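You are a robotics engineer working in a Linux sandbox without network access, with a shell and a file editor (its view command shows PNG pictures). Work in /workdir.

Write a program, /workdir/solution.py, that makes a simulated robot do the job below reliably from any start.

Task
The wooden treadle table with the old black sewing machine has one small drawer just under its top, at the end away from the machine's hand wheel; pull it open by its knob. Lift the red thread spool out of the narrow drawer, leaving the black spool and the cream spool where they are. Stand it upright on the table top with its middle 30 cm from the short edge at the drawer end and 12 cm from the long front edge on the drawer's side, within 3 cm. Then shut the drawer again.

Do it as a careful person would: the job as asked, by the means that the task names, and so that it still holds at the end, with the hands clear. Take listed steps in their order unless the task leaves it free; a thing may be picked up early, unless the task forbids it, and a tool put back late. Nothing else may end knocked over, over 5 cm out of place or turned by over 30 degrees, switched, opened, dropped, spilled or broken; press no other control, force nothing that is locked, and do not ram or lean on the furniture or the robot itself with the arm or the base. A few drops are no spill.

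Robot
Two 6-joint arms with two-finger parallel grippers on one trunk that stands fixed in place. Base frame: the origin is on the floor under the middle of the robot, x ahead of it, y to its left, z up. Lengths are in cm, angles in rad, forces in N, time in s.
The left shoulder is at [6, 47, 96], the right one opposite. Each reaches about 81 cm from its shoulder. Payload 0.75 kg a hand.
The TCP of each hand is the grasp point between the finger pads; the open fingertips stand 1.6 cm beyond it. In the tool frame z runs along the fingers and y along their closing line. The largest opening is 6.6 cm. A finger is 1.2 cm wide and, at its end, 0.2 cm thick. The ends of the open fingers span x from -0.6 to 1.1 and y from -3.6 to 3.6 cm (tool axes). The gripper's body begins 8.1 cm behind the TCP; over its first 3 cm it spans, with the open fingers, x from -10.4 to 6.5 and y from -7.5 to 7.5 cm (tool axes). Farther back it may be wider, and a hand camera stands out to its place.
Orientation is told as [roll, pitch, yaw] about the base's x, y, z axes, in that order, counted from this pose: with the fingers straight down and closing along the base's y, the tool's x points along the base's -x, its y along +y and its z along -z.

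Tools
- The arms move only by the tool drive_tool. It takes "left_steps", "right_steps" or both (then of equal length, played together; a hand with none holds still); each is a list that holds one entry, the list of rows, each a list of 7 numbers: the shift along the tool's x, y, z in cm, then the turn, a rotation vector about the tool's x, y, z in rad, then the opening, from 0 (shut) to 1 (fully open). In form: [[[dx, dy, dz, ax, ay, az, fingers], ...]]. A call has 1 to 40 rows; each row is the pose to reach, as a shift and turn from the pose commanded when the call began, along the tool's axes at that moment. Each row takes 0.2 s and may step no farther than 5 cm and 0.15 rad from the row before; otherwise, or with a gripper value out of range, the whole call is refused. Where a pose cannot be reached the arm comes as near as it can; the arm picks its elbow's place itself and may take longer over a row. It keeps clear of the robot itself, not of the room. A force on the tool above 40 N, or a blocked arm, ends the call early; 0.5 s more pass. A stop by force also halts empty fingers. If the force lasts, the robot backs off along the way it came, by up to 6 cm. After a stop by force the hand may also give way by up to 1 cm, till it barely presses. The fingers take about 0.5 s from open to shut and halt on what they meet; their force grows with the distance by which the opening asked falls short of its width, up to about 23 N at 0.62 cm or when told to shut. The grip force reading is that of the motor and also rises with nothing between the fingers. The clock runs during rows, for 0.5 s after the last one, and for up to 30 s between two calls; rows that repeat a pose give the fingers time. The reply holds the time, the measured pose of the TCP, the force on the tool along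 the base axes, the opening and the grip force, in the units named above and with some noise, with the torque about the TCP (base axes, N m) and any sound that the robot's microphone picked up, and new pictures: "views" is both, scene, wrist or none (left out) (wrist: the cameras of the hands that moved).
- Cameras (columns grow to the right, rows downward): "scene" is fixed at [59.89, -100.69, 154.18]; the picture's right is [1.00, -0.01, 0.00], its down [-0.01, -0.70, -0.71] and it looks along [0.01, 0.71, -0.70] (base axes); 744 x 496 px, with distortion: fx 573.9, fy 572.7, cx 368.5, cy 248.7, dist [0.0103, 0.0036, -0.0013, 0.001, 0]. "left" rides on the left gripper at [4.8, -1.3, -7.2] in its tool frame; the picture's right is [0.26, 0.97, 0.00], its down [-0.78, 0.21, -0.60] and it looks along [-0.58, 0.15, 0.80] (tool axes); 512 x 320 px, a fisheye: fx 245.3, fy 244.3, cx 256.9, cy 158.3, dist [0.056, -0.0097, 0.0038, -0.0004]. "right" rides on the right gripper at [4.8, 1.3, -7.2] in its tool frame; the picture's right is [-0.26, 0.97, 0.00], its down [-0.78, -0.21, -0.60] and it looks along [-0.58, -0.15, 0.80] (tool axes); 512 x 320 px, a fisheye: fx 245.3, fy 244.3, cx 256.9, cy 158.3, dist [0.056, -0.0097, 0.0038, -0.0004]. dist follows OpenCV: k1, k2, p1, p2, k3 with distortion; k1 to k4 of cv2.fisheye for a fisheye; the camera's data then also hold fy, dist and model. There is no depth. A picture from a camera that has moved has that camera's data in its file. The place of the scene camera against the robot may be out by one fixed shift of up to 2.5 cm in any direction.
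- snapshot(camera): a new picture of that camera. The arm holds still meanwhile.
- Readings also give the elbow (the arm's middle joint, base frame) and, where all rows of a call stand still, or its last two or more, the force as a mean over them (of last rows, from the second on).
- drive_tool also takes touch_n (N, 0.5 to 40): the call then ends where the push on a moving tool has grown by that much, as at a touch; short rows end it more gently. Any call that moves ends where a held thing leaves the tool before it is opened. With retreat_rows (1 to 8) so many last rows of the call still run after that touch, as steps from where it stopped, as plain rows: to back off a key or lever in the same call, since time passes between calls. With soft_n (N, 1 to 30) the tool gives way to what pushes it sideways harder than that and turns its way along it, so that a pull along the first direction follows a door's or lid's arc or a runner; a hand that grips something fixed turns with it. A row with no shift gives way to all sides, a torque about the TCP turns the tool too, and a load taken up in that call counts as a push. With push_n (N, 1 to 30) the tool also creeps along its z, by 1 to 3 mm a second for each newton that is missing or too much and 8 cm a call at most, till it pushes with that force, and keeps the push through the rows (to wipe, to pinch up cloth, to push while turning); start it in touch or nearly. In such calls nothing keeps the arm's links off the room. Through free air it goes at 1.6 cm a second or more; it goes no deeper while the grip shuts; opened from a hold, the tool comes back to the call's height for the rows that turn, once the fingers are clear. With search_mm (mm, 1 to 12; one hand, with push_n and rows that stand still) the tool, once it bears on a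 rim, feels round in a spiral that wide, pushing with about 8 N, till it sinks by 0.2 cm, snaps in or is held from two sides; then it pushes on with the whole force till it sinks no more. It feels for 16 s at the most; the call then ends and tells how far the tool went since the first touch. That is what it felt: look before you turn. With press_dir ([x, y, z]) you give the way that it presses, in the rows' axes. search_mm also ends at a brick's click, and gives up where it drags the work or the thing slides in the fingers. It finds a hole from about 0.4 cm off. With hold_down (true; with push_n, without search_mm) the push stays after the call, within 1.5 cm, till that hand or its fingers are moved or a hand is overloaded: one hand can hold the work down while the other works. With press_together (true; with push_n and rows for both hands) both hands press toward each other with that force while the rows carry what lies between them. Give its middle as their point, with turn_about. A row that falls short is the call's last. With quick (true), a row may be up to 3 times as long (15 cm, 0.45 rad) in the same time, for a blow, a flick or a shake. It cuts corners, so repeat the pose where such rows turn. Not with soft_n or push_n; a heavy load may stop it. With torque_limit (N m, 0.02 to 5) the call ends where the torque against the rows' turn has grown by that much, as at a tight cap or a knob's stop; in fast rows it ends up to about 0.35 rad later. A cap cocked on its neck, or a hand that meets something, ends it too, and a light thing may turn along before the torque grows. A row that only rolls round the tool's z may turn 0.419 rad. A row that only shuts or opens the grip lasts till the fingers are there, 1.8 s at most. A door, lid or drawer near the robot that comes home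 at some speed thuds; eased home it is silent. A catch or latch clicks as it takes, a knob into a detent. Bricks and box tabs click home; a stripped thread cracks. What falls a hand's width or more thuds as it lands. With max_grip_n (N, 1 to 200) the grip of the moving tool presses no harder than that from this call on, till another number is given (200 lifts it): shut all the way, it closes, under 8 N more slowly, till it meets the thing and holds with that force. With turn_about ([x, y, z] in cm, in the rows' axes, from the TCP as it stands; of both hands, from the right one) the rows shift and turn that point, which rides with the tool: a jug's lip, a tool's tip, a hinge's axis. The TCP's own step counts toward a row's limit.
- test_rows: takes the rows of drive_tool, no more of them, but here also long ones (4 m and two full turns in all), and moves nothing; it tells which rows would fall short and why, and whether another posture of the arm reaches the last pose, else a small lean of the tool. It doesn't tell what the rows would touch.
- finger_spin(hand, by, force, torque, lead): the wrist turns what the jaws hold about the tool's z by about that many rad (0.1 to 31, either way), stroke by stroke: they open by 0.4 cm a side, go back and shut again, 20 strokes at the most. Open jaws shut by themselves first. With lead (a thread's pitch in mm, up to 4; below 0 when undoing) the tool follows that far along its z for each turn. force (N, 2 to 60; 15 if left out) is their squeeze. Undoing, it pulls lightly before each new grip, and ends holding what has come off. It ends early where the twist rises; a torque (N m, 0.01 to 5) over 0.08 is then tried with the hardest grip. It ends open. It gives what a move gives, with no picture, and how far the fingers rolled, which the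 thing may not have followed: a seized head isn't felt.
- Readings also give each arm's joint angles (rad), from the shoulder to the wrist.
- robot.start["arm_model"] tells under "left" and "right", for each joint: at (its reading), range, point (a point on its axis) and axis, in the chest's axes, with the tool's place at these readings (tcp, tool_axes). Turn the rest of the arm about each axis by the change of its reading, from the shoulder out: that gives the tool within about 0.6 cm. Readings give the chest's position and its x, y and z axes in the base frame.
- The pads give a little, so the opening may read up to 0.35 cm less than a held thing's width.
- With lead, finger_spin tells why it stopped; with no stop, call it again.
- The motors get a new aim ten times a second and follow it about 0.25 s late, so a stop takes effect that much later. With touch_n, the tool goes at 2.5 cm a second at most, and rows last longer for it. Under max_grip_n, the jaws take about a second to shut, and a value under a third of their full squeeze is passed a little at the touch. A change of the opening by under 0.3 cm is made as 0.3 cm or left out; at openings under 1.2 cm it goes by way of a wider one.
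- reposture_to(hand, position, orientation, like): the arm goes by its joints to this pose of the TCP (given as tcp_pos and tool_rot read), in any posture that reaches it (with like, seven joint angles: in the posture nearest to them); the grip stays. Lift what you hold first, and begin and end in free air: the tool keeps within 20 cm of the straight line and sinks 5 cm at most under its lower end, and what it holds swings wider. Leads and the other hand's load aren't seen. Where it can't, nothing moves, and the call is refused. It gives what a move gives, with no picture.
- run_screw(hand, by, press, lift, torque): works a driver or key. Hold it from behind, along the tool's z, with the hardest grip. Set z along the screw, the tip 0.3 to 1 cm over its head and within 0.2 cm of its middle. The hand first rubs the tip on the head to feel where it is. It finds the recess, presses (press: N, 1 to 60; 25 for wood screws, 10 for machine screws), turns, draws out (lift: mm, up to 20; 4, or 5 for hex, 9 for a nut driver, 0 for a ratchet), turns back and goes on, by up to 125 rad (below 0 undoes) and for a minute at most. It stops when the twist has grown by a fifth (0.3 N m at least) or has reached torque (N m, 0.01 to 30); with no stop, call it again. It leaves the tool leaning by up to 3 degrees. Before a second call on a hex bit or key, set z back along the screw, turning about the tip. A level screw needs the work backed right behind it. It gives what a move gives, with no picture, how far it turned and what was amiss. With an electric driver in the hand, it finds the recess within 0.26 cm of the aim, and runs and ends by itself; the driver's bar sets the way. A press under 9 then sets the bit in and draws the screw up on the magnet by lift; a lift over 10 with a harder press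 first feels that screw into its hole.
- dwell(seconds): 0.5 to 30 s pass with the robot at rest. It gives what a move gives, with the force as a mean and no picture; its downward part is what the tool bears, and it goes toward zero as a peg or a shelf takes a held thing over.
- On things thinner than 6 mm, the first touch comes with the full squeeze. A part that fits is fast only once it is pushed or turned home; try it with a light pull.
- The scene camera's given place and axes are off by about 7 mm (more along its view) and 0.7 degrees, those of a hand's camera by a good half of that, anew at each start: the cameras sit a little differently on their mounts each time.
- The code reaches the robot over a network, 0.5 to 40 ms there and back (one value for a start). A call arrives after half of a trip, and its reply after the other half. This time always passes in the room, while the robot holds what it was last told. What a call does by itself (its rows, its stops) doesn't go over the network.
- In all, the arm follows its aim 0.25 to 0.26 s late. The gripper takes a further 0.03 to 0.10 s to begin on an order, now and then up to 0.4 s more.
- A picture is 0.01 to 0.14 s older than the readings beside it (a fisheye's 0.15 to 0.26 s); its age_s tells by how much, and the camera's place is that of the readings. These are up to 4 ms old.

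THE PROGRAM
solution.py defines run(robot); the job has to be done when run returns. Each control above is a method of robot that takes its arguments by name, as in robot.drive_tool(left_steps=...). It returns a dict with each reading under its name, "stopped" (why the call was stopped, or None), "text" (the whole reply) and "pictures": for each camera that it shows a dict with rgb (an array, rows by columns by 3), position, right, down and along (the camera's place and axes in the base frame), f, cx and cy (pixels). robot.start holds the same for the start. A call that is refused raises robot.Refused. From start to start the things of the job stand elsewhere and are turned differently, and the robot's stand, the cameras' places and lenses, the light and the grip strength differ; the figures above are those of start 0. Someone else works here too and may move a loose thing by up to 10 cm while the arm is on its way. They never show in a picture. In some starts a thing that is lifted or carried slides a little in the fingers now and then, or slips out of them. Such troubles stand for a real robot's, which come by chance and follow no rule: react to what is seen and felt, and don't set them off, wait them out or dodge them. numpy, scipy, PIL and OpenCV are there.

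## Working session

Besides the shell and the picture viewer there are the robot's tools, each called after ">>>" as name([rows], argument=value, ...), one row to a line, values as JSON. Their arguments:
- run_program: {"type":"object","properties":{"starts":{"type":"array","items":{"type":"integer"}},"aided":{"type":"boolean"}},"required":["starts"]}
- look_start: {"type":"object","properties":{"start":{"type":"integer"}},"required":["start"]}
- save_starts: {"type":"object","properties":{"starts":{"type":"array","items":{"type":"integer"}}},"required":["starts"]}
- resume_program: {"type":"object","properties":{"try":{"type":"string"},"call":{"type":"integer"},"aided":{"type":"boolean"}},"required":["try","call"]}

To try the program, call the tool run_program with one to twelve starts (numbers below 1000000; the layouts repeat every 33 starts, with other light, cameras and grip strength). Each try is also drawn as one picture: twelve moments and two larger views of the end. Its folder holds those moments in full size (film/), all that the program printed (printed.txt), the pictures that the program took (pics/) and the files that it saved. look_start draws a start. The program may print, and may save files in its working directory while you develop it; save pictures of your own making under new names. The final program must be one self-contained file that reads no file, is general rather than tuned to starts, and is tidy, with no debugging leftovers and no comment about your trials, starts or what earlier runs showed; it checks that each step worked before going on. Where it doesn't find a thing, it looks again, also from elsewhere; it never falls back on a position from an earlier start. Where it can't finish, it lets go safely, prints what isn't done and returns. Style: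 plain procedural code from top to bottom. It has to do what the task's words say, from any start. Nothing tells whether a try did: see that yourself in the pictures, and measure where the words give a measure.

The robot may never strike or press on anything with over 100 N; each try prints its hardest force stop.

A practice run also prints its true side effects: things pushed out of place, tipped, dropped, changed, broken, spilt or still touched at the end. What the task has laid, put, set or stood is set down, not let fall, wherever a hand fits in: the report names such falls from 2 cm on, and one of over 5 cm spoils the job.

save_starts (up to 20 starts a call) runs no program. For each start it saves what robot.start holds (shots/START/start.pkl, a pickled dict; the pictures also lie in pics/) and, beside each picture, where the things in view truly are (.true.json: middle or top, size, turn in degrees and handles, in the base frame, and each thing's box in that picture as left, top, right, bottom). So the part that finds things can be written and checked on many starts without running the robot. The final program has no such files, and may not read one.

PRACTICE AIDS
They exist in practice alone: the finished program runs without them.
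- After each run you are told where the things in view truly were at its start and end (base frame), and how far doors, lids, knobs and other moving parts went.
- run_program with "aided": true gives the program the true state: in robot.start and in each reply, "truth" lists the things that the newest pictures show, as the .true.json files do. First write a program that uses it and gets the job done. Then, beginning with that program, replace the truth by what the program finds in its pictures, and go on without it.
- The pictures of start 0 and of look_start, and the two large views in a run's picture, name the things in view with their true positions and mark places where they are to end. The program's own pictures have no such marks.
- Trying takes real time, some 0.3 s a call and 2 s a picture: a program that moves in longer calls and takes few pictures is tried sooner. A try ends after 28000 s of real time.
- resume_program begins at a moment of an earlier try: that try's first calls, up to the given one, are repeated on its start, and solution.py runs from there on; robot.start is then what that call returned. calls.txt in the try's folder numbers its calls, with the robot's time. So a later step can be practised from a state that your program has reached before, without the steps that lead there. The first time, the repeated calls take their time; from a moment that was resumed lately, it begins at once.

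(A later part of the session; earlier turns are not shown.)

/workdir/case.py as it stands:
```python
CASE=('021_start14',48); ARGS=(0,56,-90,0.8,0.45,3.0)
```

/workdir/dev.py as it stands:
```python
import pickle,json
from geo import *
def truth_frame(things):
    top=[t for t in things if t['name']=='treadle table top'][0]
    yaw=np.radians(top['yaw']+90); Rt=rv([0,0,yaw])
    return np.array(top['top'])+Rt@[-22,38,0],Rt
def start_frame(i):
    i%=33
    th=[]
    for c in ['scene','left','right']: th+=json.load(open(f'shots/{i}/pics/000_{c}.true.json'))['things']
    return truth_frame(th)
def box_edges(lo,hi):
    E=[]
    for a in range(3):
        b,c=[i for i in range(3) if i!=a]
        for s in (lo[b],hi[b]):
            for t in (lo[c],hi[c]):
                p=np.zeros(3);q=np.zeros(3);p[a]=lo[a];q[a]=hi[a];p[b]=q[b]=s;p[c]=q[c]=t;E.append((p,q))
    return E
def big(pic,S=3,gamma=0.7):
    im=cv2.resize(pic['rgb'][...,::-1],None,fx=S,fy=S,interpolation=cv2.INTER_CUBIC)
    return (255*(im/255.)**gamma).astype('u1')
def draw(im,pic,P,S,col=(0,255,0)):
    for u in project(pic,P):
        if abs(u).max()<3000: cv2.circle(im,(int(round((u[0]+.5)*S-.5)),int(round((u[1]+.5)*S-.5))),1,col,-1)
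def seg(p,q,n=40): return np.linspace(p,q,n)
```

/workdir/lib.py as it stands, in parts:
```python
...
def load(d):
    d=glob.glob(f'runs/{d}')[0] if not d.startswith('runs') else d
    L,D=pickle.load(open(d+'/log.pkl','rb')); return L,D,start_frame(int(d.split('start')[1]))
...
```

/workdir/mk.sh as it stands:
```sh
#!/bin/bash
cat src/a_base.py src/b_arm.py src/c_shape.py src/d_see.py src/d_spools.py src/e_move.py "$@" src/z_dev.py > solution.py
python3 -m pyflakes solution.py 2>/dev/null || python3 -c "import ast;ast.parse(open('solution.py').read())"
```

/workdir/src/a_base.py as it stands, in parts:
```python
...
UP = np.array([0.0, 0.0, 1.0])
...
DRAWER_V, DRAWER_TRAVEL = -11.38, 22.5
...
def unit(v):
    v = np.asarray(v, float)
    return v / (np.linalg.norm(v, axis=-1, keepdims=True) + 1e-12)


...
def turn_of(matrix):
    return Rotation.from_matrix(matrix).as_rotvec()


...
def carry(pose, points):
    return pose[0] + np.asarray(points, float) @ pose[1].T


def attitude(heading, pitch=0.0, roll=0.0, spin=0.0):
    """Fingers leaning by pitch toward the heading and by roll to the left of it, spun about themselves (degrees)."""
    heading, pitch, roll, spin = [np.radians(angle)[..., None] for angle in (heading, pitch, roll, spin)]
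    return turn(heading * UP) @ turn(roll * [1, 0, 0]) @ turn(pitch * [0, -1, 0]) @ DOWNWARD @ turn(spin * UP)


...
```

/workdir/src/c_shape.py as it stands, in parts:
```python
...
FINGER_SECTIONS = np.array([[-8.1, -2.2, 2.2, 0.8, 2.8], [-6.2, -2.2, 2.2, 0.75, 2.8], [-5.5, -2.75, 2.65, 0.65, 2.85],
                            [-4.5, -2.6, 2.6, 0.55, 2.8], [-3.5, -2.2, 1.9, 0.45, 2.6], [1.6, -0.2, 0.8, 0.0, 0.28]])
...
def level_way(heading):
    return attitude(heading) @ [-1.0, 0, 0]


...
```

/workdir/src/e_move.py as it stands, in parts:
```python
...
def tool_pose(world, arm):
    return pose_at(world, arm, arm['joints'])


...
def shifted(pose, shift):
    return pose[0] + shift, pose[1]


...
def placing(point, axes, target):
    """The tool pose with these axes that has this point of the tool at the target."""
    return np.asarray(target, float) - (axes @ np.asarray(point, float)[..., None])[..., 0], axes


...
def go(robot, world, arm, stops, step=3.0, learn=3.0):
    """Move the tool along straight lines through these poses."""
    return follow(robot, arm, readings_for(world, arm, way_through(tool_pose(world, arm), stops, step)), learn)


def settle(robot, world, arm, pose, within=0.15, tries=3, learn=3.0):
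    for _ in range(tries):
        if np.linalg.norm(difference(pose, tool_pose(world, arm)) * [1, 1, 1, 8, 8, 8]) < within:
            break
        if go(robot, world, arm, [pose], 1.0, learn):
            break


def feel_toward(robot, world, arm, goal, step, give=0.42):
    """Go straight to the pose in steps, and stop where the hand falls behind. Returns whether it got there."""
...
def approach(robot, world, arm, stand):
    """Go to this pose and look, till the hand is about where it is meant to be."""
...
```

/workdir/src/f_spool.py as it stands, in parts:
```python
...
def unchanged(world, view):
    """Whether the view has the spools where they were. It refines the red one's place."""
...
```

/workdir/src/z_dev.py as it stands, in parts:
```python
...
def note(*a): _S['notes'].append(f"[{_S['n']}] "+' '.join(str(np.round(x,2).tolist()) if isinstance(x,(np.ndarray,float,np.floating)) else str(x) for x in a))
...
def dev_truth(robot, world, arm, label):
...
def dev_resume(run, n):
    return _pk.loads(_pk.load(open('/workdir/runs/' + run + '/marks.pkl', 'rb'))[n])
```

```bash
cd /workdir && cat src/d_see.py src/d_spools.py
```

```text
# ---------------------------------------------------------------- seeing

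WARM, LIGHT = 0, 1
FIXED, ON_DRAWER = 0, 1


def find_table(pic):
    """The table's pose from the wooden top in the scene picture, or None."""
    rgb = cv2.GaussianBlur(pic['rgb'].astype(np.float32), (0, 0), 1.0)
    tint = (rgb[..., 0] - rgb[..., 2]) / (rgb.sum(2) + 10)
    bright = ramp(rgb.max(2), 70, 110)
    wood = ramp(tint - np.percentile(tint[bright > 0.9], 30), 0.07, 0.13)
    classes = np.dstack([wood * bright, (1 - wood) * ramp(rgb.max(2), 100, 140)]).astype(np.float32)
    grid = np.stack(np.meshgrid(np.arange(-30.0, 170), np.arange(-150.0, 150), [TABLE_HEIGHT], indexing='ij'), -1)
    uv = pixels(pic, camera_pose(pic), grid[:, :, 0])
    wood, floor = np.moveaxis(sample(classes, uv) * in_picture(pic, uv)[..., None], -1, 0)
    around = np.stack(np.meshgrid(np.arange(-52.0, 53), np.arange(-52.0, 53), indexing='ij'), -1)
    best_score, best = 0.2 * TABLE_DEPTH * TABLE_LENGTH, None
    for heading in np.radians(np.arange(-100, 101, 2.0)):
        axes = turn(heading * UP)
        u, v = np.moveaxis(around @ axes[:2, :2], -1, 0)
        beyond = np.maximum(abs(u) - TABLE_DEPTH / 2, abs(v) - TABLE_LENGTH / 2)
        top = 1 - ramp(beyond, -1, 0)
        bare = (1 - top) * (beyond < 5) + ((u > 2) & (u < 16) & (abs(v) < 17))
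        score = cv2.filter2D(wood, -1, (top - 2 * bare).astype(np.float32), borderType=cv2.BORDER_CONSTANT)
        score -= cv2.filter2D(floor, -1, (2 * top).astype(np.float32), borderType=cv2.BORDER_CONSTANT)
        i, j = np.unravel_index(np.argmax(score), score.shape)
        if score[i, j] > best_score:
            best_score = score[i, j]
            best = grid[i, j, 0] + axes @ [-TABLE_DEPTH / 2, TABLE_LENGTH / 2, 0], axes
    return best


def new_view(pic):
    """A picture with the colour channels in which things are sought."""
    rgb = cv2.GaussianBlur(pic['rgb'].astype(np.float32), (0, 0), 0.6)
    red, green, blue = np.moveaxis(rgb, -1, 0)
    return dict(pic, channels=np.dstack([1.1 * (green - blue), 8 * np.sqrt(green + 4)]), tones=8 * np.sqrt(rgb + 4),
                red=(red - 2 * green + blue) / (red + green + 16), covered=np.zeros(red.shape, np.float32))


def cover_fingers(view, mount, width):
    for side in (-1, 1):
        uv = pixels(view, mount, (FINGER + [0, width / 2, 0]) * [1, side, 1])
        cv2.fillConvexPoly(view['covered'], cv2.convexHull(uv.astype(np.int32)), 1.0)
    view['covered'] = cv2.dilate(view['covered'], np.ones((11, 11), np.uint8))


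def edge(points, tangents, higher, channel, rides=FIXED):
    """Rows of edge points: place, tangent, the side on which the channel is higher, channel, carrier."""
    ones = np.ones((len(points), 1))
    return np.hstack([points, ones * unit(tangents), ones * higher, ones * channel, ones * rides])


def straight(start, end, count, *rest):
    return edge(np.linspace(start, end, count), np.subtract(end, start), *rest)


def box_outline(box, eye, counts, inside, channel):
    rows = []
    for a in np.flatnonzero(counts):
        b, c = [i for i in range(3) if i != a]
        for i, j in ((0, 0), (0, 1), (1, 0), (1, 1)):
            if ((eye[b] - box[i, b]) * (2 * i - 1) > 0) != ((eye[c] - box[j, c]) * (2 * j - 1) > 0):
                ends, inward = box.copy(), np.zeros(3)
                ends[:, a] += [0.5, -0.5]
                ends[:, b], ends[:, c], inward[b], inward[c] = box[i, b], box[j, c], 1 - 2 * i, 1 - 2 * j
                rows.append(straight(*ends, counts[a], inside * inward, channel, ON_DRAWER))
    return rows


def knob_outline(pulled, eye):
    """The part of the knob's outline that has the dark panel behind it."""
    middle, rounding = KNOB - [pulled, 0, 0], 0.4
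    toward = unit(eye - middle)
    across = unit(np.cross(toward, (0, 1, 0)))
    angles = np.linspace(0, 2 * np.pi, 20, endpoint=False)[:, None]
    outward = np.cos(angles) * across + np.sin(angles) * np.cross(toward, across)
    normal = unit(outward + toward * KNOB_RADIUS / np.linalg.norm(eye - middle))
    points = middle + rounding * normal + (KNOB_RADIUS - rounding) * unit(normal * [0, 1, 1])
    points[:, 0] += (0.5 - rounding) * np.sign(normal[:, 0])
    behind = eye + (points - eye) * (PANEL[0, 0] - pulled - eye[0]) / (points[:, :1] - eye[0])
    backed = (box_gap(behind, PANEL - [pulled, 0, 0]) < 0.01) & (eye[0] < middle[0] - 2)
    return edge(points, np.cross(toward, outward), -outward, LIGHT, ON_DRAWER)[backed]


def table_edges(pulled, eye):
    a, depth, length = VENEER_INSET, TABLE_DEPTH, TABLE_LENGTH
    panel = np.vstack(box_outline(PANEL - [pulled, 0, 0], eye, (0, 14, 8), -1, LIGHT))
    # The panel's top edge has a glint; it is clear only with the open drawer behind it.
    rows = [knob_outline(pulled, eye), panel[(panel[:, 2] < PANEL[1, 2]) | (eye[2] > 1 and pulled > 6)]]
    if eye[2] > 0.6:
        rows += [straight((a, -1.5, 0), (a, -25, 0), 24, (1, 0, 0), WARM),
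                 straight((a, -27, 0), (a, 2 - length, 0), 20, (1, 0, 0), WARM),
                 straight((1.5, -a, 0), (depth - 2, -a, 0), 28, (0, -1, 0), WARM),
                 straight((depth - a, -1.5, 0), (depth - a, -20, 0), 10, (-1, 0, 0), WARM),
                 straight((2, a - length, 0), (depth - 2, a - length, 0), 14, (0, 1, 0), WARM)]
    if eye[0] < -1:
        rows.append(straight((0.44, -1, -1.75), (0.44, -4.5, -1.75), 6, -UP, LIGHT))
    if pulled > 4:
        box = np.array([[PANEL[1, 0] - pulled, DRAWER_V - WALL_OUTER, WALL_BOTTOM],
                        [2.0, DRAWER_V + WALL_OUTER, WALL_TOP]])
        rows += box_outline(box, eye, (int(pulled), 0, 0), 1, WARM)
    return np.vstack(rows)


def hidden(world, eye, points, spools, margin=0.0):
    """Which points the furniture or these spools hide; the margin is added round the top."""
    ray = points - eye
    ray[abs(ray) < 1e-9] = 1e-9
    near = 1 - 0.3 / np.linalg.norm(ray, axis=-1)
    result = np.zeros(points.shape[:-1], bool)
    for box in (TOP + [[-margin], [margin]], MACHINE, *drawer_boxes(world['pulled'])):
        a, b = (box[0] + 0.12 - eye) / ray, (box[1] - 0.12 - eye) / ray
        enter, leave = np.minimum(a, b).max(-1), np.maximum(a, b).min(-1)
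        result |= (enter < leave) & (leave > 0) & (enter < near)
    for middle, axis in spools:
        start, along = (eye - middle) @ axis, ray @ axis + 1e-9
        offset, across = eye - middle - start * axis, ray - along[..., None] * axis
        square = (across**2).sum(-1) + 1e-9
        closest = -(across @ offset) / square
        half = np.sqrt(np.maximum(closest**2 - (offset @ offset - (SPOOL_RADIUS + 0.1)**2) / square, 0))
        a, b = (-SPOOL_HEIGHT / 2 - start) / along, (SPOOL_HEIGHT / 2 - start) / along
        enter = np.maximum(closest - half, np.minimum(a, b))
        result |= (enter < np.minimum(closest + half, np.maximum(a, b))) & (enter > 0) & (enter < near)
    return result


def clear_in(view, uv):
    return in_picture(view, uv, 5) & (sample(view['covered'], uv) < 0.1)


def edge_normals(view, eye, edges):
    uv = pixels(view, eye, edges[..., :3])
    normal = unit(pixels(view, eye, edges[..., :3] + 0.05 * edges[..., 3:6]) - uv)[..., ::-1] * [1, -1]
    higher = pixels(view, eye, edges[..., :3] + 0.05 * edges[..., 6:9]) - uv
    return uv, normal * np.sign((normal * higher).sum(-1, keepdims=True))


def seek_edges(view, uv, normal, channel, reach):
    """Offset along each normal to the best rise of its channel, and the height of that rise."""
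    steps = np.arange(-reach - 2, reach + 2.01, 0.5)
    line = uv[:, None] + steps[:, None] * normal[:, None]
    beside = 1.2 * normal[:, None, ::-1] * [1, -1]
    index = np.arange(len(uv))
    profile = sum(sample(view['channels'], line + k * beside) for k in (-1, 0, 1))[index, :, channel.astype(int)] / 3
    rise, steps = profile[:, 6:] - profile[:, :-6], steps[3:-3]
    best = 1 + np.argmax((rise * np.exp(-0.5 * (steps / reach)**2))[:, 1:-1], 1)
    for _ in range(2):
        here = rise[index, best]
        best = np.clip(best + (rise[index, best + 1] > here) - (rise[index, best - 1] > here), 1, len(steps) - 2)
    a, b, c = rise[index, best - 1], rise[index, best], rise[index, best + 1]
    return steps[best] + 0.25 * np.clip((a - c) / np.minimum(a - 2 * b + c, -1e-6), -2, 2), b


def fit_edges(view, eye, edges, doubt, start, reaches):
    """Fit the camera's pose (six figures) and the drawer's pull to the edges.

    The changes are doubt @ z, where z is expected within one of zero.
    Returns z, how many points lie on an edge of the picture, and the covariance of z.
    """
    def placed(z):
        x, rows = doubt @ z, edges.copy()
        rows[edges[:, 10] == ON_DRAWER, 0] -= x[6]
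        return nudge(eye, x), rows

    def project(z):
        pose, rows = placed(z)
        return pixels(view, pose, rows[:, :3])

    z = start
    for reach in reaches:
        uv, normal = edge_normals(view, *placed(z))
        offset, rise = seek_edges(view, uv, normal, edges[:, 9], reach)
        trust = ramp(rise, 4, 16) * clear_in(view, uv)
        slopes = np.array([((project(z + 1e-3 * e) - uv) * normal).sum(1) / 1e-3 for e in np.eye(7)]).T
        noise, step = max(1.0, reach / 5), np.zeros(7)
        for width in (4, 2, 1, 1, 1):
            miss = (offset - slopes @ step) / noise
            weight = trust / (1 + (miss / width)**2) / (1.5 * noise)**2
            system = slopes.T @ (slopes * weight[:, None]) + np.eye(7)
            step = np.linalg.solve(system, slopes.T @ (weight * offset) - z)
        z = z + step
    return z, (trust * (abs(miss) < 1.5)).sum(), np.linalg.inv(system)


def fit_view(world, view, eye, covariance, tries):
    """The best fit from several starting guesses: the changes, the share of edges matched, the covariance."""
    rng, doubt = np.random.default_rng(0), np.linalg.cholesky(covariance)

    def edges_from(position):
        rows = table_edges(world['pulled'], position)
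        return rows[~hidden(world, position, rows[:, :3], world['others'] + ([world['red']] if world['red'] else []))]

    edges, fits = edges_from(eye[0]), []
    for i in range(tries):
        start = rng.normal(size=7) * (i > 1)
        z, matched, _ = fit_edges(view, eye, edges, doubt, start, (24, 14, 8, 4, 3) if i % 2 else (10, 5, 3))
        fits.append((matched - z @ z / 2, i, z))
    z = max(fits)[2]
    edges = edges_from(eye[0] + (doubt @ z)[:3])
    z, matched, spread = fit_edges(view, eye, edges, doubt, z, (5, 3, 3))
    showing = clear_in(view, pixels(view, nudge(eye, doubt @ z), edges[:, :3])).sum()
    return doubt @ z, matched / max(showing, 30), doubt @ spread @ doubt.T


def fit_mount(view, mount):
    """The camera's pose on the hand, from the outline of the fully open fingertips."""
    rows = []
    for side in (-1, 1):
        a, b = np.array([-0.155, side * 3.287, 1.6]), np.array([0.779, side * 3.287, 1.6])
        c = b + [0, side * 0.294, 0]
        inner, outer = np.array([-0.353, side * 0.095, -1]), np.array([0.217, side * 0.38, -1])
        rows += [straight(a + 0.2 * (b - a), a + 0.8 * (b - a), 6, (0, -side / 2, 1), LIGHT),
                 straight(a + 0.3 * inner, a + 3 * inner, 12, (-1, -side, 0), LIGHT),
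                 straight(c + 0.3 * outer, c + 3 * outer, 12, (1, side, 1), LIGHT)]
    edges = np.vstack(rows)
    uv, normal = edge_normals(view, mount, edges)
    shifts = np.stack(np.meshgrid(np.arange(-32.0, 33, 2), np.arange(-32.0, 33, 2)), -1).reshape(-1, 1, 2)
    light = view['channels'][..., LIGHT].copy()
    contrast = sample(light, uv + shifts + 4 * normal) - sample(light, uv + shifts - 4 * normal)
    shift = shifts[np.argmax(np.clip(contrast, -10, 25).sum(1)), 0]
    doubt, start = np.array([0.4] * 3 + [0.004] * 3 + [1e-3]), np.zeros(7)
    start[:3] = -mount[1][:, :2] @ shift * np.linalg.norm(FINGERTIP - mount[0]) / view['f']
    z = fit_edges(view, mount, edges, np.diag(doubt), start / doubt, (8, 5, 3, 3))[0]
    return nudge(mount, doubt * z)


# ---------------------------------------------------------------- finding the spools

def arc(radius, level, count, spread=np.pi):
    """Points on a spool, each with its outward side, in the axes: toward the camera, across, along the spool."""
    angles = (np.arange(count) + 0.5) * 2 * spread / count - spread
    outward = np.c_[np.cos(angles), np.sin(angles), np.zeros(count)]
    return np.c_[radius * outward + level * UP, outward]


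SPOOL_RIMS = np.vstack([arc(SPOOL_RADIUS, 2.5, 20), arc(SPOOL_RADIUS, 2.1, 6, 1.0),
                        arc(THREAD_RADIUS, -2.1, 6, 1.0), arc(SPOOL_RADIUS, -2.5, 6, 1.2)])
SPOOL_HOLE = np.vstack([arc(0.12, 2.5, 3), arc(0.55, 2.5, 6)])
SPOOL_THREAD = np.vstack([arc(THREAD_RADIUS, level, 3, 1.1) for level in (-1.85, -1.4, -0.5, 0.5, 1.2, 1.6)])
SPOOL_WOOD = np.vstack([arc(SPOOL_RADIUS, 2.3, 3, 1.1), arc(SPOOL_RADIUS, -2.3, 3, 1.1), arc(1.0, 2.5, 3)])


def spool_signs(world, view, middles, axes, known, reach):
    """For each of these places: how well the view shows a spool's outline there, and how much red thread."""
    eye = view['eye']
    offset = eye[0] - middles
    axes = axes * np.sign((offset * axes).sum(1, keepdims=True))
    across = unit(np.cross(axes, offset))
    frames = np.stack([np.cross(across, axes), across, axes], 1)
    aside, above = (frames[:, 0] * offset).sum(1)[:, None], (axes * offset).sum(1)[:, None]
    lean = np.minimum(THREAD_RADIUS / aside, 0.95) * np.ones(12)
    outward = np.stack([lean, np.sqrt(1 - lean**2) * np.repeat([-1, 1], 6), 0 * lean], -1)
    sides = np.concatenate([THREAD_RADIUS * outward + np.tile(np.linspace(-1.8, 1.8, 6), 2)[:, None] * UP, outward], -1)

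    def shown(local):
        points = middles[:, None] + local[..., :3] @ frames
        uv = pixels(view, eye, points)
        share = (2.5 - local[..., 2]) / np.maximum(above - local[..., 2], 1e-3)
        shaded = np.hypot(local[..., 0] + share * (aside - local[..., 0]), local[..., 1] * (1 - share)) < SPOOL_RADIUS + 0.1
        shaded = np.where(local[..., 2] < 2, shaded, above < 3)
        return points, uv, clear_in(view, uv) & ~hidden(world, eye[0], points, known, 0.15) & ~shaded

    outline = 0.0
    for local, tangents in ((SPOOL_RIMS, np.cross(UP, SPOOL_RIMS[:, 3:]) @ frames), (sides, axes[:, None])):
        points, uv, seen = shown(local)
        tangent = reach * unit(pixels(view, eye, points + 0.05 * tangents) - uv)
        normal = tangent[..., ::-1] * [1, -1]
        crosswise, lengthwise = [np.linalg.norm(sample(view['tones'], uv + step) - sample(view['tones'], uv - step), axis=-1)
                                 for step in (normal, tangent)]
        outline += (seen * ((crosswise - lengthwise) / (crosswise + lengthwise + 8) - 0.15)).sum(1)
    _, uv, seen = shown(SPOOL_HOLE)
    light = sample(view['tones'], uv)[..., 0]
    dark = np.sort(light[:, 3:], 1)[:, 1] / light[:, :3].mean(1)
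    outline += seen.all(1) * (8 * ramp(dark, 1.0, 1.5) - 1)
    thread = 0.0
    for local, weight in ((SPOOL_THREAD, 1), (SPOOL_WOOD, -1)):
        _, uv, seen = shown(local)
        thread += weight * (seen * (ramp(sample(view['red'], uv), 0.03, 0.22) - 0.15)).sum(1)
    return outline, thread


def best_spool(world, views, middles, axes, known, reach):
    """The likeliest of these places, its score, and the part of that which red thread gives."""
    axes = np.broadcast_to(axes, middles.shape)
    outline, thread = np.sum([spool_signs(world, view, middles, axes, known, reach) for view in views], axis=0)
    score = outline + 0.7 * thread
    for middle, _ in known:
        score[np.linalg.norm(middles - middle, axis=1) < 2.8] = -99
    best = np.argmax(score)
    return (middles[best], axes[best]), score[best], thread[best]


def level_grid(low, high, level, step):
    ticks = [np.arange(a, b + 1e-6, step) for a, b in zip(low, high)]
    return np.stack(np.meshgrid(*ticks, [level]), -1).reshape(-1, 3)


def drawer_grid(world, level, step):
    room = WALL_INNER - SPOOL_RADIUS + 0.2
    return level_grid((DRAWER_FRONT + 1.3 - world['pulled'], DRAWER_V - room),
                      (DRAWER_BACK - 1.3 - world['pulled'], DRAWER_V + room), level, step)


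def refine_spool(world, views, spool, known, span=0.3):
    for span, step, reach in ((span, 0.1, 3.0), (0.12, 0.03, 1.5)):
        middles = level_grid(spool[0][:2] - span, spool[0][:2] + span, spool[0][2], step)
        axes = [spool[1]] if upright(spool[1]) else turn(np.linspace(-step, step, 5)[:, None] * UP) @ spool[1]
        fit = max((best_spool(world, views, middles, axis, known, reach) for axis in axes), key=lambda fit: fit[1])
        spool = fit[0]
    return fit


def find_standing(world, views):
    """The spools that stand in the drawer, each with its score and how red it is."""
    found, grid = [], drawer_grid(world, STANDING_LEVEL, 0.25)
    for _ in range(3):
        known = [spool for spool, _, _ in found]
        spool, score, _ = best_spool(world, views, grid, UP, known, 3.5)
        if score > 6:
            found.append(refine_spool(world, views, spool, known))
    note('standing', *[np.r_[s[0][:2], a, b] for s, a, b in found])  # DEV
    return found


def find_red_on(world, views, grid, known):
    """The red spool, standing or lying where the views are reddest over this grid on a surface."""
    points, redness = grid[None] + SPOOL_RADIUS * UP, 0.0
    for view in views:
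        uv = pixels(view, view['eye'], points)
        patches = cv2.blur(ramp(view['red'], 0.18, 0.33), (13, 13))
        redness += sample(patches, uv) * clear_in(view, uv) * ~hidden(world, view['eye'][0], points, known)
    place, fits = grid[np.argmax(redness)], []
    for axis in (UP, *level_way(np.arange(0.0, 180, 12))):
        middles = level_grid(place[:2] - 3.3, place[:2] + 3.3, place[2] + half_height(axis), 0.3)
        fits.append(best_spool(world, views, middles, axis, known, 3.5))
    return refine_spool(world, views, max(fits, key=lambda fit: fit[1])[0], known)


def is_red(fit):
    return fit[1] > 15 and fit[2] > 4
```

```bash
cd /workdir && cat e7.py case.py; echo ------; cat q5.py; echo -----; cat lib2.py; echo ----; cat r7.py; echo; cat nt.sh ln.sh ed.py; ls runs
```

```text
def lower_point(axes, back, across):
    side = -np.sign(axes[2, 1]); z = 1.6 - back
    lo, hi, inn, out = [np.interp(z, FINGER_SECTIONS[:, 0], FINGER_SECTIONS[:, i]) for i in range(1, 5)]
    return np.array([lo + (hi - lo) * across, side * (3.3 + out), z])
def hook(robot, world, arm, heading, pitch, spin, back, press, length):
    axes = attitude(heading, pitch, 0, spin); K = lower_point(axes, back, 0.5); way = level_way(heading)
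    def at(lift): return placing(K, axes, world['red'][0] + 1.6 * way + (2.5 + lift) * UP)
    slope = unit(way - np.tan(np.radians(65 - pitch) + 0.08) * UP)
    stand = shifted(at(0.3), -slope * max((world['red'][0][0] + 4.0) / slope[0], 2))
    pts = hand_points(arm['name'], 6.6)
    note('room', room_gap(world, carry(at(0), pts)), room_gap(world, carry(stand, pts)), 'ease', arm_ease(world, arm, stack([at(0), stand])))
    arm['opening'] = 6.6
    note('unchanged', unchanged(world, approach(robot, world, arm, stand)))
    if not feel_toward(robot, world, arm, at(0.3), 0.8): return
    dev_truth(robot, world, arm, 'over')
    for lift in np.arange(0.15, -press - 0.01, -0.15):
        go(robot, world, arm, [at(lift)], 0.3, 0); note('down', lift, tool_pose(world, arm)[0] - at(lift)[0], arm['force'])
    dev_truth(robot, world, arm, 'pressed')
    for d in np.arange(0.5, length + 0.01, 0.5):
        goal = shifted(at(-press), -d * way); go(robot, world, arm, [goal], 0.25, 0)
        note('drag', d, tool_pose(world, arm)[0] - goal[0], arm['force']); dev_truth(robot, world, arm, 'drag')
    go(robot, world, arm, [shifted(goal, 0.8 * UP - 0.6 * way)], 0.3); dev_truth(robot, world, arm, 'off')
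def run(robot):
    world = dev_resume(*CASE); arm = world['arms'][world['working']]
    hook(robot, world, arm, *ARGS)
CASE=('021_start14',48); ARGS=(0,56,-90,0.8,0.45,3.0)
------
from lib2 import *
S=pickle.load(open('survey.pkl','rb'))
def att(h,p,s): 
    h,p,s=[np.radians(np.atleast_1d(a)) for a in (h,p,s)]
    return Rotation.from_euler('ZY',np.stack([h,-p],-1)).as_matrix()@DOWNWARD@Rotation.from_euler('z',s[:,None]).as_matrix()
def gaps(w,pts):
    top=np.array([[0.6,-76,-1.5],[44,-.5,-.5]])
    g=[box_gap(pts,top).min(-1)-.5,np.min([box_gap(pts,b).min(-1) for b in drawer_boxes(22.5,2)],0),np.min([spool_gap(pts,s).min(-1) for s in w['others']],0)]
    return np.array(g)
def search(f,x0,sd,n=300,it=10,seed=0):
    rng=np.random.default_rng(seed); x0=np.array(x0,float); sd=np.array(sd,float); best=(-99,x0)
    for i in range(it):
        X=best[1]+rng.normal(size=(n,len(x0)))*sd*0.7**i; X[0]=best[1]; m=f(X); j=np.argmax(m); best=(m[j],X[j])
    return best
def fpt(z,xs,outer,fs):
    lo,hi,inn,out=[np.interp(z,FINGER_SECTIONS[:,0],FINGER_SECTIONS[:,i]) for i in range(1,5)]
    return np.array([lo+(hi-lo)*xs,fs*(3.3+(out if outer else inn)),z])
if __name__=='__main__':
  for i in (1,0,8,17,28,23,16,12,4,22):
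    s=S[i]; w=fake_world(i,22.5); w['others']=[(p,UP) for p in s['spools'][1:]]; red=s['spools'][0]; name='right' if s['arm']=='right' else 'left'
    pts=hand_points(name,6.6); side=np.sign(red[1]-DRAWER_V); wall=np.array([red[0],DRAWER_V+side*2.97,red[2]])
    for depth in (0.6,1.5):
      out=[]
      for spin in (90,-90):
        R0=att(0,62,spin)[0]; fs=-np.sign(R0[2,1]); xs=float(R0[1,0]*side>0); K=fpt(1.1,xs,True,fs)
        def f(X,detail=False):
            R=att(*X.T); m=[]
            for c,du in ((red,0),(wall,0),(wall,-2)):
                P=spread_out((c+[du,-side*1.6,2.5-depth]-R@K,R),pts); g=gaps(w,P)
                m.append(np.vstack([g,spool_gap(P,(c+[du/2,0,0],UP)).min(-1)*3+1.0]))
            m=np.min(m,0)
            return m if detail else m.min(0)+0.02*m.mean(0)
        b=max((search(f,(0,62,s0),(15,8,20),100,8) for s0 in (spin,spin*.6,spin*1.4)),key=lambda b:b[0])
        out.append('%s %s ease %.1f'%(np.round(b[1]),f(b[1][None],True)[:,0],arm_ease(w,w['arms'][name],(wall+[0,-side*1.6,2.5-depth]-att(*b[1])@K,att(*b[1])))[0]))
      print(i,name[0],np.round(red[:2]-[0,DRAWER_V],1),depth,*out,sep=' | ')
-----
from lib import *
def note(*a): pass
def keep(**k): pass
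exec(open('/workdir/src/e_move.py').read())
import os
for _f in ('f_spool','g_job'):
    if os.path.exists(f'/workdir/src/{_f}.py'): exec(open(f'/workdir/src/{_f}.py').read())
def fake_world(i,pulled=0.0):
    T=start_frame(i); st=np.zeros(17); st[:3]=T[0]; st[3]=turn_of(T[1])[2]; st[4]=pulled
    arms={n:dict(name=n,rest=np.zeros(6),opening=6.6,lag=USUAL_LAG.copy(),mount=(np.array([4.8,1.3*(1 if n=='right' else -1),-7.2]),np.array([[.26*(-1 if n=='right' else 1),.97,0],[-.78,.21*(-1 if n=='right' else 1),-.6],[-.58,.15*(-1 if n=='right' else 1),.8]]).T)) for n in HANDS}
    return dict(pulled=pulled,others=[],red=None,working=None,state=st,covariance=np.diag(FIRST_DOUBT**2),arms=arms)
----
from lib2 import *
S=pickle.load(open('survey.pkl','rb'))
import lib2
def pr(*a): print(*[np.round(x,2) if not isinstance(x,str) else x for x in a])
lib2.note=pr
for i in map(int,sys.argv[1:]):
    w=fake_world(i,22.5); w['others']=[(p-[.28,0,0],UP) for p in S[i]['spools'][1:]]; red=(S[i]['spools'][0]-[.28,0,0],UP)
    for n in HANDS:
        t=time.time(); v,room,row=plan_pinch(w,w['arms'][n],red); print(i,n,round(v,2),round(room,2),'%.1fs'%(time.time()-t))

#!/bin/bash
# usage: nt.sh run [pattern]
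grep -E "${2:-standing|red |pinch|stand plan|in hand|carried|TRUE|STOP|SHORT|Trace|Error|slide plan|coax}" runs/$1/notes.txt | cut -c1-${3:-190}
#!/bin/bash
d=$(ls -d runs/* | tail -1); grep -vE "${1:-zzz}" $d/notes.txt | sed -E 's/\] \[-?[0-9.]+, -?[0-9.]+, -6.8, 0.0, -?[0-9.]+\] tip/] tip/' | cut -c1-${2:-130}
def sub(f,a,b):
    f='/workdir/src/'+f+'.py'; s=open(f).read(); assert s.count(a)==1,(f,a,s.count(a)); open(f,'w').write(s.replace(a,b))
def swap(f,name,new):
    import re
    f='/workdir/src/'+f+'.py'; s=open(f).read(); m=re.search(r'^def '+name+r'\(.*?\n\n\n',s,re.S|re.M); assert m,name
    open(f,'w').write(s[:m.start()]+(new.strip('\n')+'\n\n\n' if new else '')+s[m.end():])
003_start0
004_start11
005_start0
005_start1
005_start11
005_start2
005_start20
005_start3
005_start4
005_start6
006_start11
007_start0
008_start0
009_start5
009_start8
010_start10
010_start7
010_start8
010_start9
011_start0
012_start12
012_start14
012_start18
012_start7
013_start12
013_start13
013_start15
013_start16
013_start18
013_start7
014_start12
014_start17
014_start19
014_start21
014_start22
014_start23
014_start24
014_start25
014_start26
014_start27
014_start28
014_start29
015_start0
015_start1
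015_start10
015_start11
015_start14
015_start2
015_start3
015_start4
015_start5
015_start6
015_start8
015_start9
016_start20
016_start30
016_start31
016_start32
017_start20
018_start27
019_start20
020_start10
020_start21
020_start26
021_start1
021_start12
021_start14
021_start19
021_start21
021_start8
022_start14
023_start14
```

```bash
cd /workdir && cat lib.py | head -40; time python3 q5.py
```

```text
def note(*a): pass
for _f in ('a_base','b_arm','c_shape','d_see','d_spools'): exec(open(f'/workdir/src/{_f}.py').read())
import pickle,glob,sys,time
from dev import start_frame
np.set_printoptions(linewidth=220,suppress=True,precision=2)
def load(d):
    d=glob.glob(f'runs/{d}')[0] if not d.startswith('runs') else d
    L,D=pickle.load(open(d+'/log.pkl','rb')); return L,D,start_frame(int(d.split('start')[1]))
def truth_at(L,n,T):
    out={'spools':[]}
    for t in L[n][2].get('truth') or []:
        if 'drawer' in t['name']: out['pulled']=t['now']
        if 'spool' in t['name']: out['spools'].append(((np.array(t['centre'])-T[0])@T[1],t['yaw'],t['tilt']))
    return out
def overlay(L,k,S=2,extra=()):
    pic=L[k['n']][2]['pictures'][k['hand']]; v=new_view(pic); cover_fingers(v,k['mount'],k['width'])
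    im=cv2.resize(pic['rgb'][...,::-1],None,fx=S,fy=S,interpolation=cv2.INTER_CUBIC); im=(255*(im/255.)**.65).astype('u1')
    w=dict(pulled=k['pulled'],others=k['others']); eye=k['eye']
    E=table_edges(k['pulled'],eye[0]); E=E[~hidden(w,eye[0],E[:,:3],k['others']+([k['spool']] if k['spool'] else []))]
    for s in ([k['spool']] if k['spool'] else [])+list(k['others'])+list(extra):
        e=spool_edges(s,eye[0],2); E=np.vstack([E,e[~hidden(dict(w,others=[]),eye[0],e[:,:3],[])]])
    uv,n=edge_normals(v,eye,E); o,g=seek_edges(v,uv,n,E[:,9],3); ok=clear_in(v,uv)
    for u,a,b in zip(uv[ok],o[ok],g[ok]): cv2.circle(im,tuple(((u+.5)*S).astype(int).tolist()),2,(255,128,0) if b<8 else (0,255,0) if abs(a)<1.5 else (0,0,255),-1)
    for s in (-1,1): cv2.drawMarker(im,tuple(((pixels(v,k['mount'],FINGERTIP+[0,s*k['width']/2,0])+.5)*S).astype(int).tolist()),(255,0,255),0,8)
    return im
def sheet(ims,cols=3,w=640):
    ims=[cv2.resize(i,(w,int(w*320/512)),interpolation=cv2.INTER_AREA) for i in ims]
    while len(ims)%cols: ims.append(ims[0]*0)
    cv2.imwrite('z.png',np.vstack([np.hstack(ims[i:i+cols]) for i in range(0,len(ims),cols)]))
1 | r | [ 1.2 -2.9] | 0.6 | [ 12.  57. 111.] [0.47 0.47 0.46 0.66] ease 1.9 | [ 17.  56. -73.] [0.47 0.47 0.46 0.71] ease 1.3
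1 | r | [ 1.2 -2.9] | 1.5 | [12. 55. 89.] [-0.32 -0.25 -0.31 -0.26] ease 1.6 | [ 16.  66. -62.] [-0.26  0.09 -0.26 -0.17] ease 1.7
0 | r | [1.3 2.3] | 0.6 | [-13.  61.  71.] [0.77 0.81 0.78 0.77] ease -0.1 | [  -6.   59. -107.] [0.76 0.91 0.77 0.75] ease 1.2
0 | r | [1.3 2.3] | 1.5 | [-15.  63.  74.] [0.07 0.04 0.04 0.05] ease 0.2 | [  -5.   60. -102.] [0.   0.87 0.   0.  ] ease 1.1
8 | l | [2.7 1.1] | 0.6 | [-18.  53.  83.] [0.47 0.48 0.47 0.57] ease 0.1 | [ -8.  53. -96.] [0.45 0.68 0.44 0.58] ease 0.8
8 | l | [2.7 1.1] | 1.5 | [-21.  58.  72.] [-0.31 -0.22 -0.32 -0.23] ease -0.2 | [ -2.  54. -93.] [-0.36  0.75 -0.36  0.13] ease 1.6
17 | r | [2.9 1.5] | 0.6 | [-17.  54.  83.] [0.49 0.49 0.48 0.59] ease -2.8 | [ -2.  53. -91.] [0.47 1.05 0.46 0.67] ease -0.9
17 | r | [2.9 1.5] | 1.5 | [-19.  58.  71.] [-0.32 -0.18 -0.31 -0.16] ease -3.2 | [ -7.  55. -99.] [-0.31  0.48 -0.31 -0.08] ease -2.2
28 | r | [ 2.9 -1.8] | 0.6 | [-18.  63. 108.] [0.33 0.33 0.33 0.44] ease 0.7 | [-12.  64. -72.] [0.32 0.33 0.33 0.51] ease 1.1
28 | r | [ 2.9 -1.8] | 1.5 | [-15.  60. 104.] [-0.04 -0.05 -0.04  0.43] ease 0.7 | [ -9.  63. -70.] [-0.02 -0.02 -0.    0.48] ease 1.0
23 | l | [ 4.3 -2.1] | 0.6 | [ 0. 66. 68.] [0.37 0.35 0.39 0.5 ] ease 2.2 | [   7.   63. -111.] [0.35 0.34 0.34 0.56] ease 2.1
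23 | l | [ 4.3 -2.1] | 1.5 | [ 3. 64. 80.] [0.09 0.09 0.09 0.47] ease 1.8 | [ 13.  58. -90.] [-0.05 -0.04  0.01  0.35] ease 1.5
16 | r | [5.2 2.5] | 0.6 | [17. 61. 96.] [0.09 0.11 0.11 0.96] ease 1.2 | [   9.   73. -117.] [-0.06 -0.05 -0.05  0.38] ease 0.4
16 | r | [5.2 2.5] | 1.5 | [14. 61. 79.] [0.06 0.06 0.2  0.65] ease 1.1 | [  20.   60. -104.] [-0.02 -0.02  0.05  0.51] ease 0.9
12 | r | [5.9 2.9] | 0.6 | [-4. 68. 98.] [0.53 0.51 0.51 0.76] ease 0.2 | [ -4.  70. -90.] [0.9  0.46 0.46 0.63] ease -0.1
12 | r | [5.9 2.9] | 1.5 | [-5. 69. 95.] [0.53 0.45 0.44 0.77] ease -0.2 | [ -4.  80. -90.] [1.12 0.46 0.45 0.47] ease -1.2
4 | l | [5.9 2.9] | 0.6 | [-6. 77. 93.] [0.51 0.37 0.37 0.76] ease 1.3 | [ -4.  66. -92.] [0.5  0.48 0.51 0.64] ease 2.1
4 | l | [5.9 2.9] | 1.5 | [-6. 79. 91.] [0.39 0.36 0.36 0.76] ease 0.8 | [ -3.  70. -87.] [0.62 0.39 0.39 0.4 ] ease 1.5
22 | r | [6.3 2.1] | 0.6 | [-18.  63.  81.] [-0.17 -0.16 -0.17  0.6 ] ease -1.9 | [ -13.   67. -108.] [-0.12 -0.05 -0.12  0.61] ease -1.7
22 | r | [6.3 2.1] | 1.5 | [-18.  60.  68.] [-0.4   0.09 -0.39 -0.18] ease -3.3 | [ -11.   62. -117.] [-0.36  0.16 -0.37 -0.35] ease -2.1
real	0m26.437s
user	0m17.383s
sys	0m8.995s
```

```bash
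cd /workdir && cat > e8.py <<'EOF'
def lower_point(axes, back, across):
    side = -np.sign(axes[2, 1]); z = 1.6 - back
    lo, hi, inn, out = [np.interp(z, FINGER_SECTIONS[:, 0], FINGER_SECTIONS[:, i]) for i in range(1, 5)]
    return np.array([lo + (hi - lo) * across, side * (3.3 + out), z])
def friction(robot, world, arm, heading, pitch, spin, offsets, press):
    axes = attitude(heading, pitch, 0, spin); K = lower_point(axes, 0, 0.5); way = level_way(heading)
    def at(off, lift): return placing(K, axes, world['red'][0] + off * way + (2.5 + lift) * UP)
    slope = unit(way - np.tan(np.radians(65 - pitch) + 0.08) * UP)
    stand = shifted(at(1.2, 0.4), -slope * max((world['red'][0][0] + 4.0) / slope[0], 2))
    arm['opening'] = 6.6
    note('unchanged', unchanged(world, approach(robot, world, arm, stand)))
    t0 = dev_truth(robot, world, arm, 'first')[0]; bias = world['red'][0] - t0[:3]
    for off in offsets:
        if not feel_toward(robot, world, arm, at(off, 0.45), 0.8): return
        settle(robot, world, arm, at(off, 0.3), 0.1)
        go(robot, world, arm, [at(off, -press)], 0.2, 0)
        note('offset', off, (carry(tool_pose(world, arm), K) - world['red'][0]))
        for d in (0.5, 1.0):
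            goal = shifted(at(off, -press), -d * way); go(robot, world, arm, [goal], 0.25, 0)
            note('drag', d, tool_pose(world, arm)[0] - goal[0], arm['force']); dev_truth(robot, world, arm, 'drag')
        go(robot, world, arm, [shifted(goal, 1.0 * UP)], 0.3); t = dev_truth(robot, world, arm, 'off')[0]
        world['red'] = t[:3] + bias, UP
def run(robot):
    world = dev_resume(*CASE); arm = world['arms'][world['working']]
    friction(robot, world, arm, *ARGS)
EOF
echo "CASE=('021_start14',48); ARGS=(0,56,-90,(1.3,0.9,0.5,0.1,-0.3),0.45)" > case.py; ./mk.sh src/f_spool.py e8.py case.py
```

```text
(no output)
```

>>> resume_program(try="021_start14", call=48, aided=true)

```text
start 14: the program ran to its end; ended at 154 s after 64 calls; force stops 0; side effects: old spool was dragged, not carried; picture: runs/024_start14/film.png
truly, at the start (base frame, cm): treadle table drawer middle [60.1, -2.3, 68.4], slid to 0.0 (shut 0.0, open 22.5); treadle table top top [55.9, -29.7, 76.0], turned -115.0 degrees
truly, at the end (base frame, cm): treadle table drawer middle [39.7, 7.2, 68.4], slid to 22.5 (shut 0.0, open 22.5); thread spool middle [48.3, 3.6, 69.2], turned 167.0 degrees; treadle table top top [55.9, -29.7, 76.0], turned -115.0 degrees; thread spool middle [51.7, -1.6, 69.2], turned -134.0 degrees; thread spool middle [40.9, 3.5, 69.2], turned -133.0 degrees; old sewing machine hand wheel middle [56.9, -54.6, 89.2], turned to -0.0 degrees (shut 0.0, open 360.0)
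truly, parts that move: treadle table drawer slides from 0 (shut) to 225 (open) mm: 0 at the start, 0 to 225 on the way, 225 at the end; old sewing machine hand wheel turns from 0 (shut) to 360 (open) degrees: -0 at the start, -0 to -0 on the way, -0 at the end
```

```bash
cd /workdir && ./ln.sh "look|path" 170
```

```text
[3] red again [0.9, -10.75, -6.8, 0.03, -0.01, 23.65, 0.9]
[3] unchanged True
[4] TRUE first [0.79, -10.77, -6.8, 0.0, 177.0] tip [-0.62, -10.81, 0.32]
[5]   feel [-1.26, -10.49, 1.03] [0.03, 0.14, 0.06] [-10.7, 11.0, 6.8] 
[6]   feel [-0.57, -10.49, 0.86] [-0.02, 0.02, 0.03] [-11.3, 11.9, 7.4] 
[7]   feel [0.12, -10.48, 0.69] [0.02, -0.0, 0.11] [-10.6, 11.7, 7.0] 
[8]   feel [0.81, -10.47, 0.52] [-0.03, -0.07, -0.08] [-10.7, 11.5, 7.4] 
[9]   feel [1.49, -10.46, 0.35] [-0.04, -0.17, -0.07] [-11.3, 12.1, 7.9] 
[10]   feel [2.18, -10.46, 0.18] [-0.04, 0.13, -0.08] [-11.4, 12.0, 7.4] 
[11]   feel [2.87, -10.45, 0.01] [0.1, -0.0, 0.1] [-12.3, 11.6, 7.4] 
[15] offset 1.3 [1.56, -0.01, 2.48]
[16] drag 0.5 [0.2, 0.05, 0.42] [11.9, -11.2, -7.1]
[17] TRUE drag [0.79, -10.77, -6.8, 0.0, 177.0] tip [3.91, -10.7, -1.35]
[18] drag 1.0 [0.27, 0.01, 0.47] [11.9, -12.1, -8.4]
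[19] TRUE drag [0.79, -10.77, -6.8, 0.0, 177.0] tip [3.48, -10.74, -1.29]
[21] TRUE off [0.79, -10.77, -6.8, 0.0, 177.0] tip [3.1, -10.54, -1.2]
[22]   feel [2.47, -10.45, 0.01] [-0.17, 0.17, -0.18] [-11.7, 12.0, 8.2] 
[25] offset 0.9 [1.26, -0.02, 2.56]
[26] drag 0.5 [0.34, -0.05, 0.39] [11.7, -12.1, -10.8]
[27] TRUE drag [0.79, -10.77, -6.8, 0.0, 176.0] tip [3.65, -10.8, -1.38]
[28] drag 1.0 [0.33, -0.01, 0.42] [11.8, -12.3, -9.3]
[29] TRUE drag [0.7, -10.81, -6.8, 0.0, 176.0] tip [3.14, -10.75, -1.35]
[31] TRUE off [0.7, -10.81, -6.8, 0.0, 176.0] tip [2.96, -10.9, -0.65]
[32]   feel [1.98, -10.49, 0.01] [-0.04, -0.14, 0.05] [-11.4, 11.8, 7.7] 
[36] offset 0.5 [0.64, -0.2, 2.53]
[37] drag 0.5 [0.24, 0.17, 0.5] [10.9, -12.4, -8.5]
[38] TRUE drag [0.79, -10.77, -6.8, 0.0, 176.0] tip [3.06, -10.61, -1.27]
[39] drag 1.0 [0.32, 0.11, 0.6] [11.2, -11.9, -9.6]
[40] TRUE drag [0.61, -10.85, -6.7, 3.0, 176.0] tip [2.64, -10.67, -1.16]
[42] TRUE off [0.7, -10.81, -6.8, 0.0, 176.0] tip [2.21, -10.84, -0.83]
[43]   feel [1.58, -10.49, 0.01] [-0.29, 0.02, -0.2] [-10.5, 10.9, 7.4] 
[47] offset 0.1 [0.47, -0.18, 2.62]
[48] drag 0.5 [0.35, -0.09, 0.48] [10.0, -11.7, -12.1]
[49] TRUE drag [0.79, -10.77, -6.8, 0.0, 175.0] tip [2.77, -10.88, -1.29]
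[50] drag 1.0 [0.23, -0.05, 0.4] [9.8, -11.8, -11.8]
[51] TRUE drag [0.7, -10.81, -6.8, 1.0, 174.0] tip [2.15, -10.84, -1.37]
[53] TRUE off [0.84, -10.86, -6.8, 0.0, 173.0] tip [1.99, -10.81, -0.67]
[54]   feel [1.31, -10.54, 0.01] [-0.18, 0.01, -0.1] [-10.7, 11.8, 8.6] 
[58] offset -0.3 [0.1, -0.22, 2.53]
[59] drag 0.5 [0.2, -0.16, 0.46] [9.2, -11.3, -10.1]
[60] TRUE drag [0.75, -10.9, -6.8, 0.0, 170.0] tip [2.35, -11.0, -1.3]
[61] drag 1.0 [0.34, -0.2, 0.56] [10.7, -11.9, -9.9]
[62] TRUE drag [0.61, -10.85, -6.7, 3.0, 170.0] tip [2.0, -11.04, -1.2]
[64] TRUE off [0.79, -10.99, -6.8, 0.0, 167.0] tip [1.67, -10.87, -0.87]
```

```bash
cd /workdir && cat > s1.py <<'EOF'
from lib2 import *
S=pickle.load(open('survey.pkl','rb'))
for i in range(33):
    s=S[i]; T=start_frame(i)
    print(i,s['arm'][0],np.round(T[0][:2]),round(np.degrees(turn_of(T[1])[2])),*[np.round(p[:2]-[.28,DRAWER_V],1) for p in s['spools']])
EOF
python3 s1.py
```

```text
0 r [42. 12.] 20 [1.1 2.3] [-6.2 -3. ] [ 5.8 -2.9]
1 r [42. 12.] 20 [ 0.9 -2.9] [-5.4  1.1] [-17.3   1.2]
2 l [59. 21.] -25 [-8.2  1.5] [-1.1  2.5] [-13.2   2.6]
3 r [42. 12.] 20 [-12.8  -2.1] [-5.8 -2.9] [ 6.2 -2.9]
4 l [52. 14.] -25 [5.7 2.9] [-7.6 -2.5] [ 4.4 -2.5]
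5 r [42. 12.] 20 [-8.  -2.9] [-5.  1.] [-17.   1.]
6 r [42. 17.] 20 [-17.3   2.8] [-11.2  -1.1] [ 0.8 -1.1]
7 r [42. 17.] 20 [-11.6  -0.7] [-5.5 -2.9] [ 6.5 -2.9]
8 l [52. 14.] -25 [2.4 1.1] [-5.5  1.2] [-17.2   1.2]
9 l [52. 14.] -25 [-5.8  2.4] [-6.7 -2.8] [ 5.3 -2.8]
10 r [42. 12.] 20 [-5.3  0.2] [-11.7  -0.9] [ 0.3 -0.9]
11 l [52.  7.] -25 [-3.4  2.4] [-11.   -1.3] [ 1.  -1.2]
12 r [42. 12.] 20 [5.6 2.9] [-7.  -2.6] [ 5.  -2.7]
13 r [42. 12.] 20 [-6.9 -2.9] [-11.4  -1. ] [ 0.6 -1.1]
14 l [52. 14.] -25 [0.8 0.6] [-5.9 -2.9] [ 6.  -2.9]
15 l [52.  7.] -25 [-5.9  2. ] [-6.9 -2.7] [ 5.1 -2.7]
16 r [42. 12.] 20 [5.  2.5] [-13.1   2.9] [-1.1  2.9]
17 r [42. 17.] 20 [2.6 1.5] [-5.5  1.2] [-17.2   1.2]
18 l [52. 21.] -25 [-11.7   1.9] [-3.1 -3. ] [-15.1  -3. ]
19 r [42. 12.] 20 [-2.8  2.8] [-9.  -1.9] [ 3.  -1.9]
20 r [ 59. -35.] -25 [-15.7  -0.6] [-10.5  -1.4] [ 1.6 -1.4]
21 l [59. 21.] -25 [-17.1  -0.2] [-9.4 -1.8] [ 2.6 -1.8]
22 r [42. 12.] 20 [6.  2.1] [-10.   -1.6] [ 1.9 -1.5]
23 l [52. 14.] -25 [ 4.  -2.1] [-13.1   2.9] [-1.1  2.9]
24 l [59. 21.] -25 [-11.6  -1.6] [-4.8  0.9] [-16.8   0.9]
25 l [52. 14.] -25 [-13.8  -0.5] [-6.2 -2.9] [ 5.8 -2.9]
26 l [52. 14.] -25 [-12.7   0.5] [-3.3 -2.8] [-15.4  -2.8]
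27 r [42. 12.] 20 [-14.1   0.5] [-8.3 -2.2] [ 3.6 -2.1]
28 r [42. 12.] 20 [ 2.7 -1.8] [-3.3 -2.8] [-15.3  -2.8]
29 l [59. 21.] -25 [-7.8  2.9] [-10.9  -1.2] [ 1.2 -1.2]
30 l [52. 14.] -25 [-2.6 -2.9] [-1.3  2.5] [-13.4   2.5]
31 r [42. 17.] 20 [-11.4  -1. ] [-5.3  1.1] [-17.4   1.1]
32 r [42. 12.] 20 [-6.  -1.5] [-13.2   2.5] [-1.2  2.5]
```

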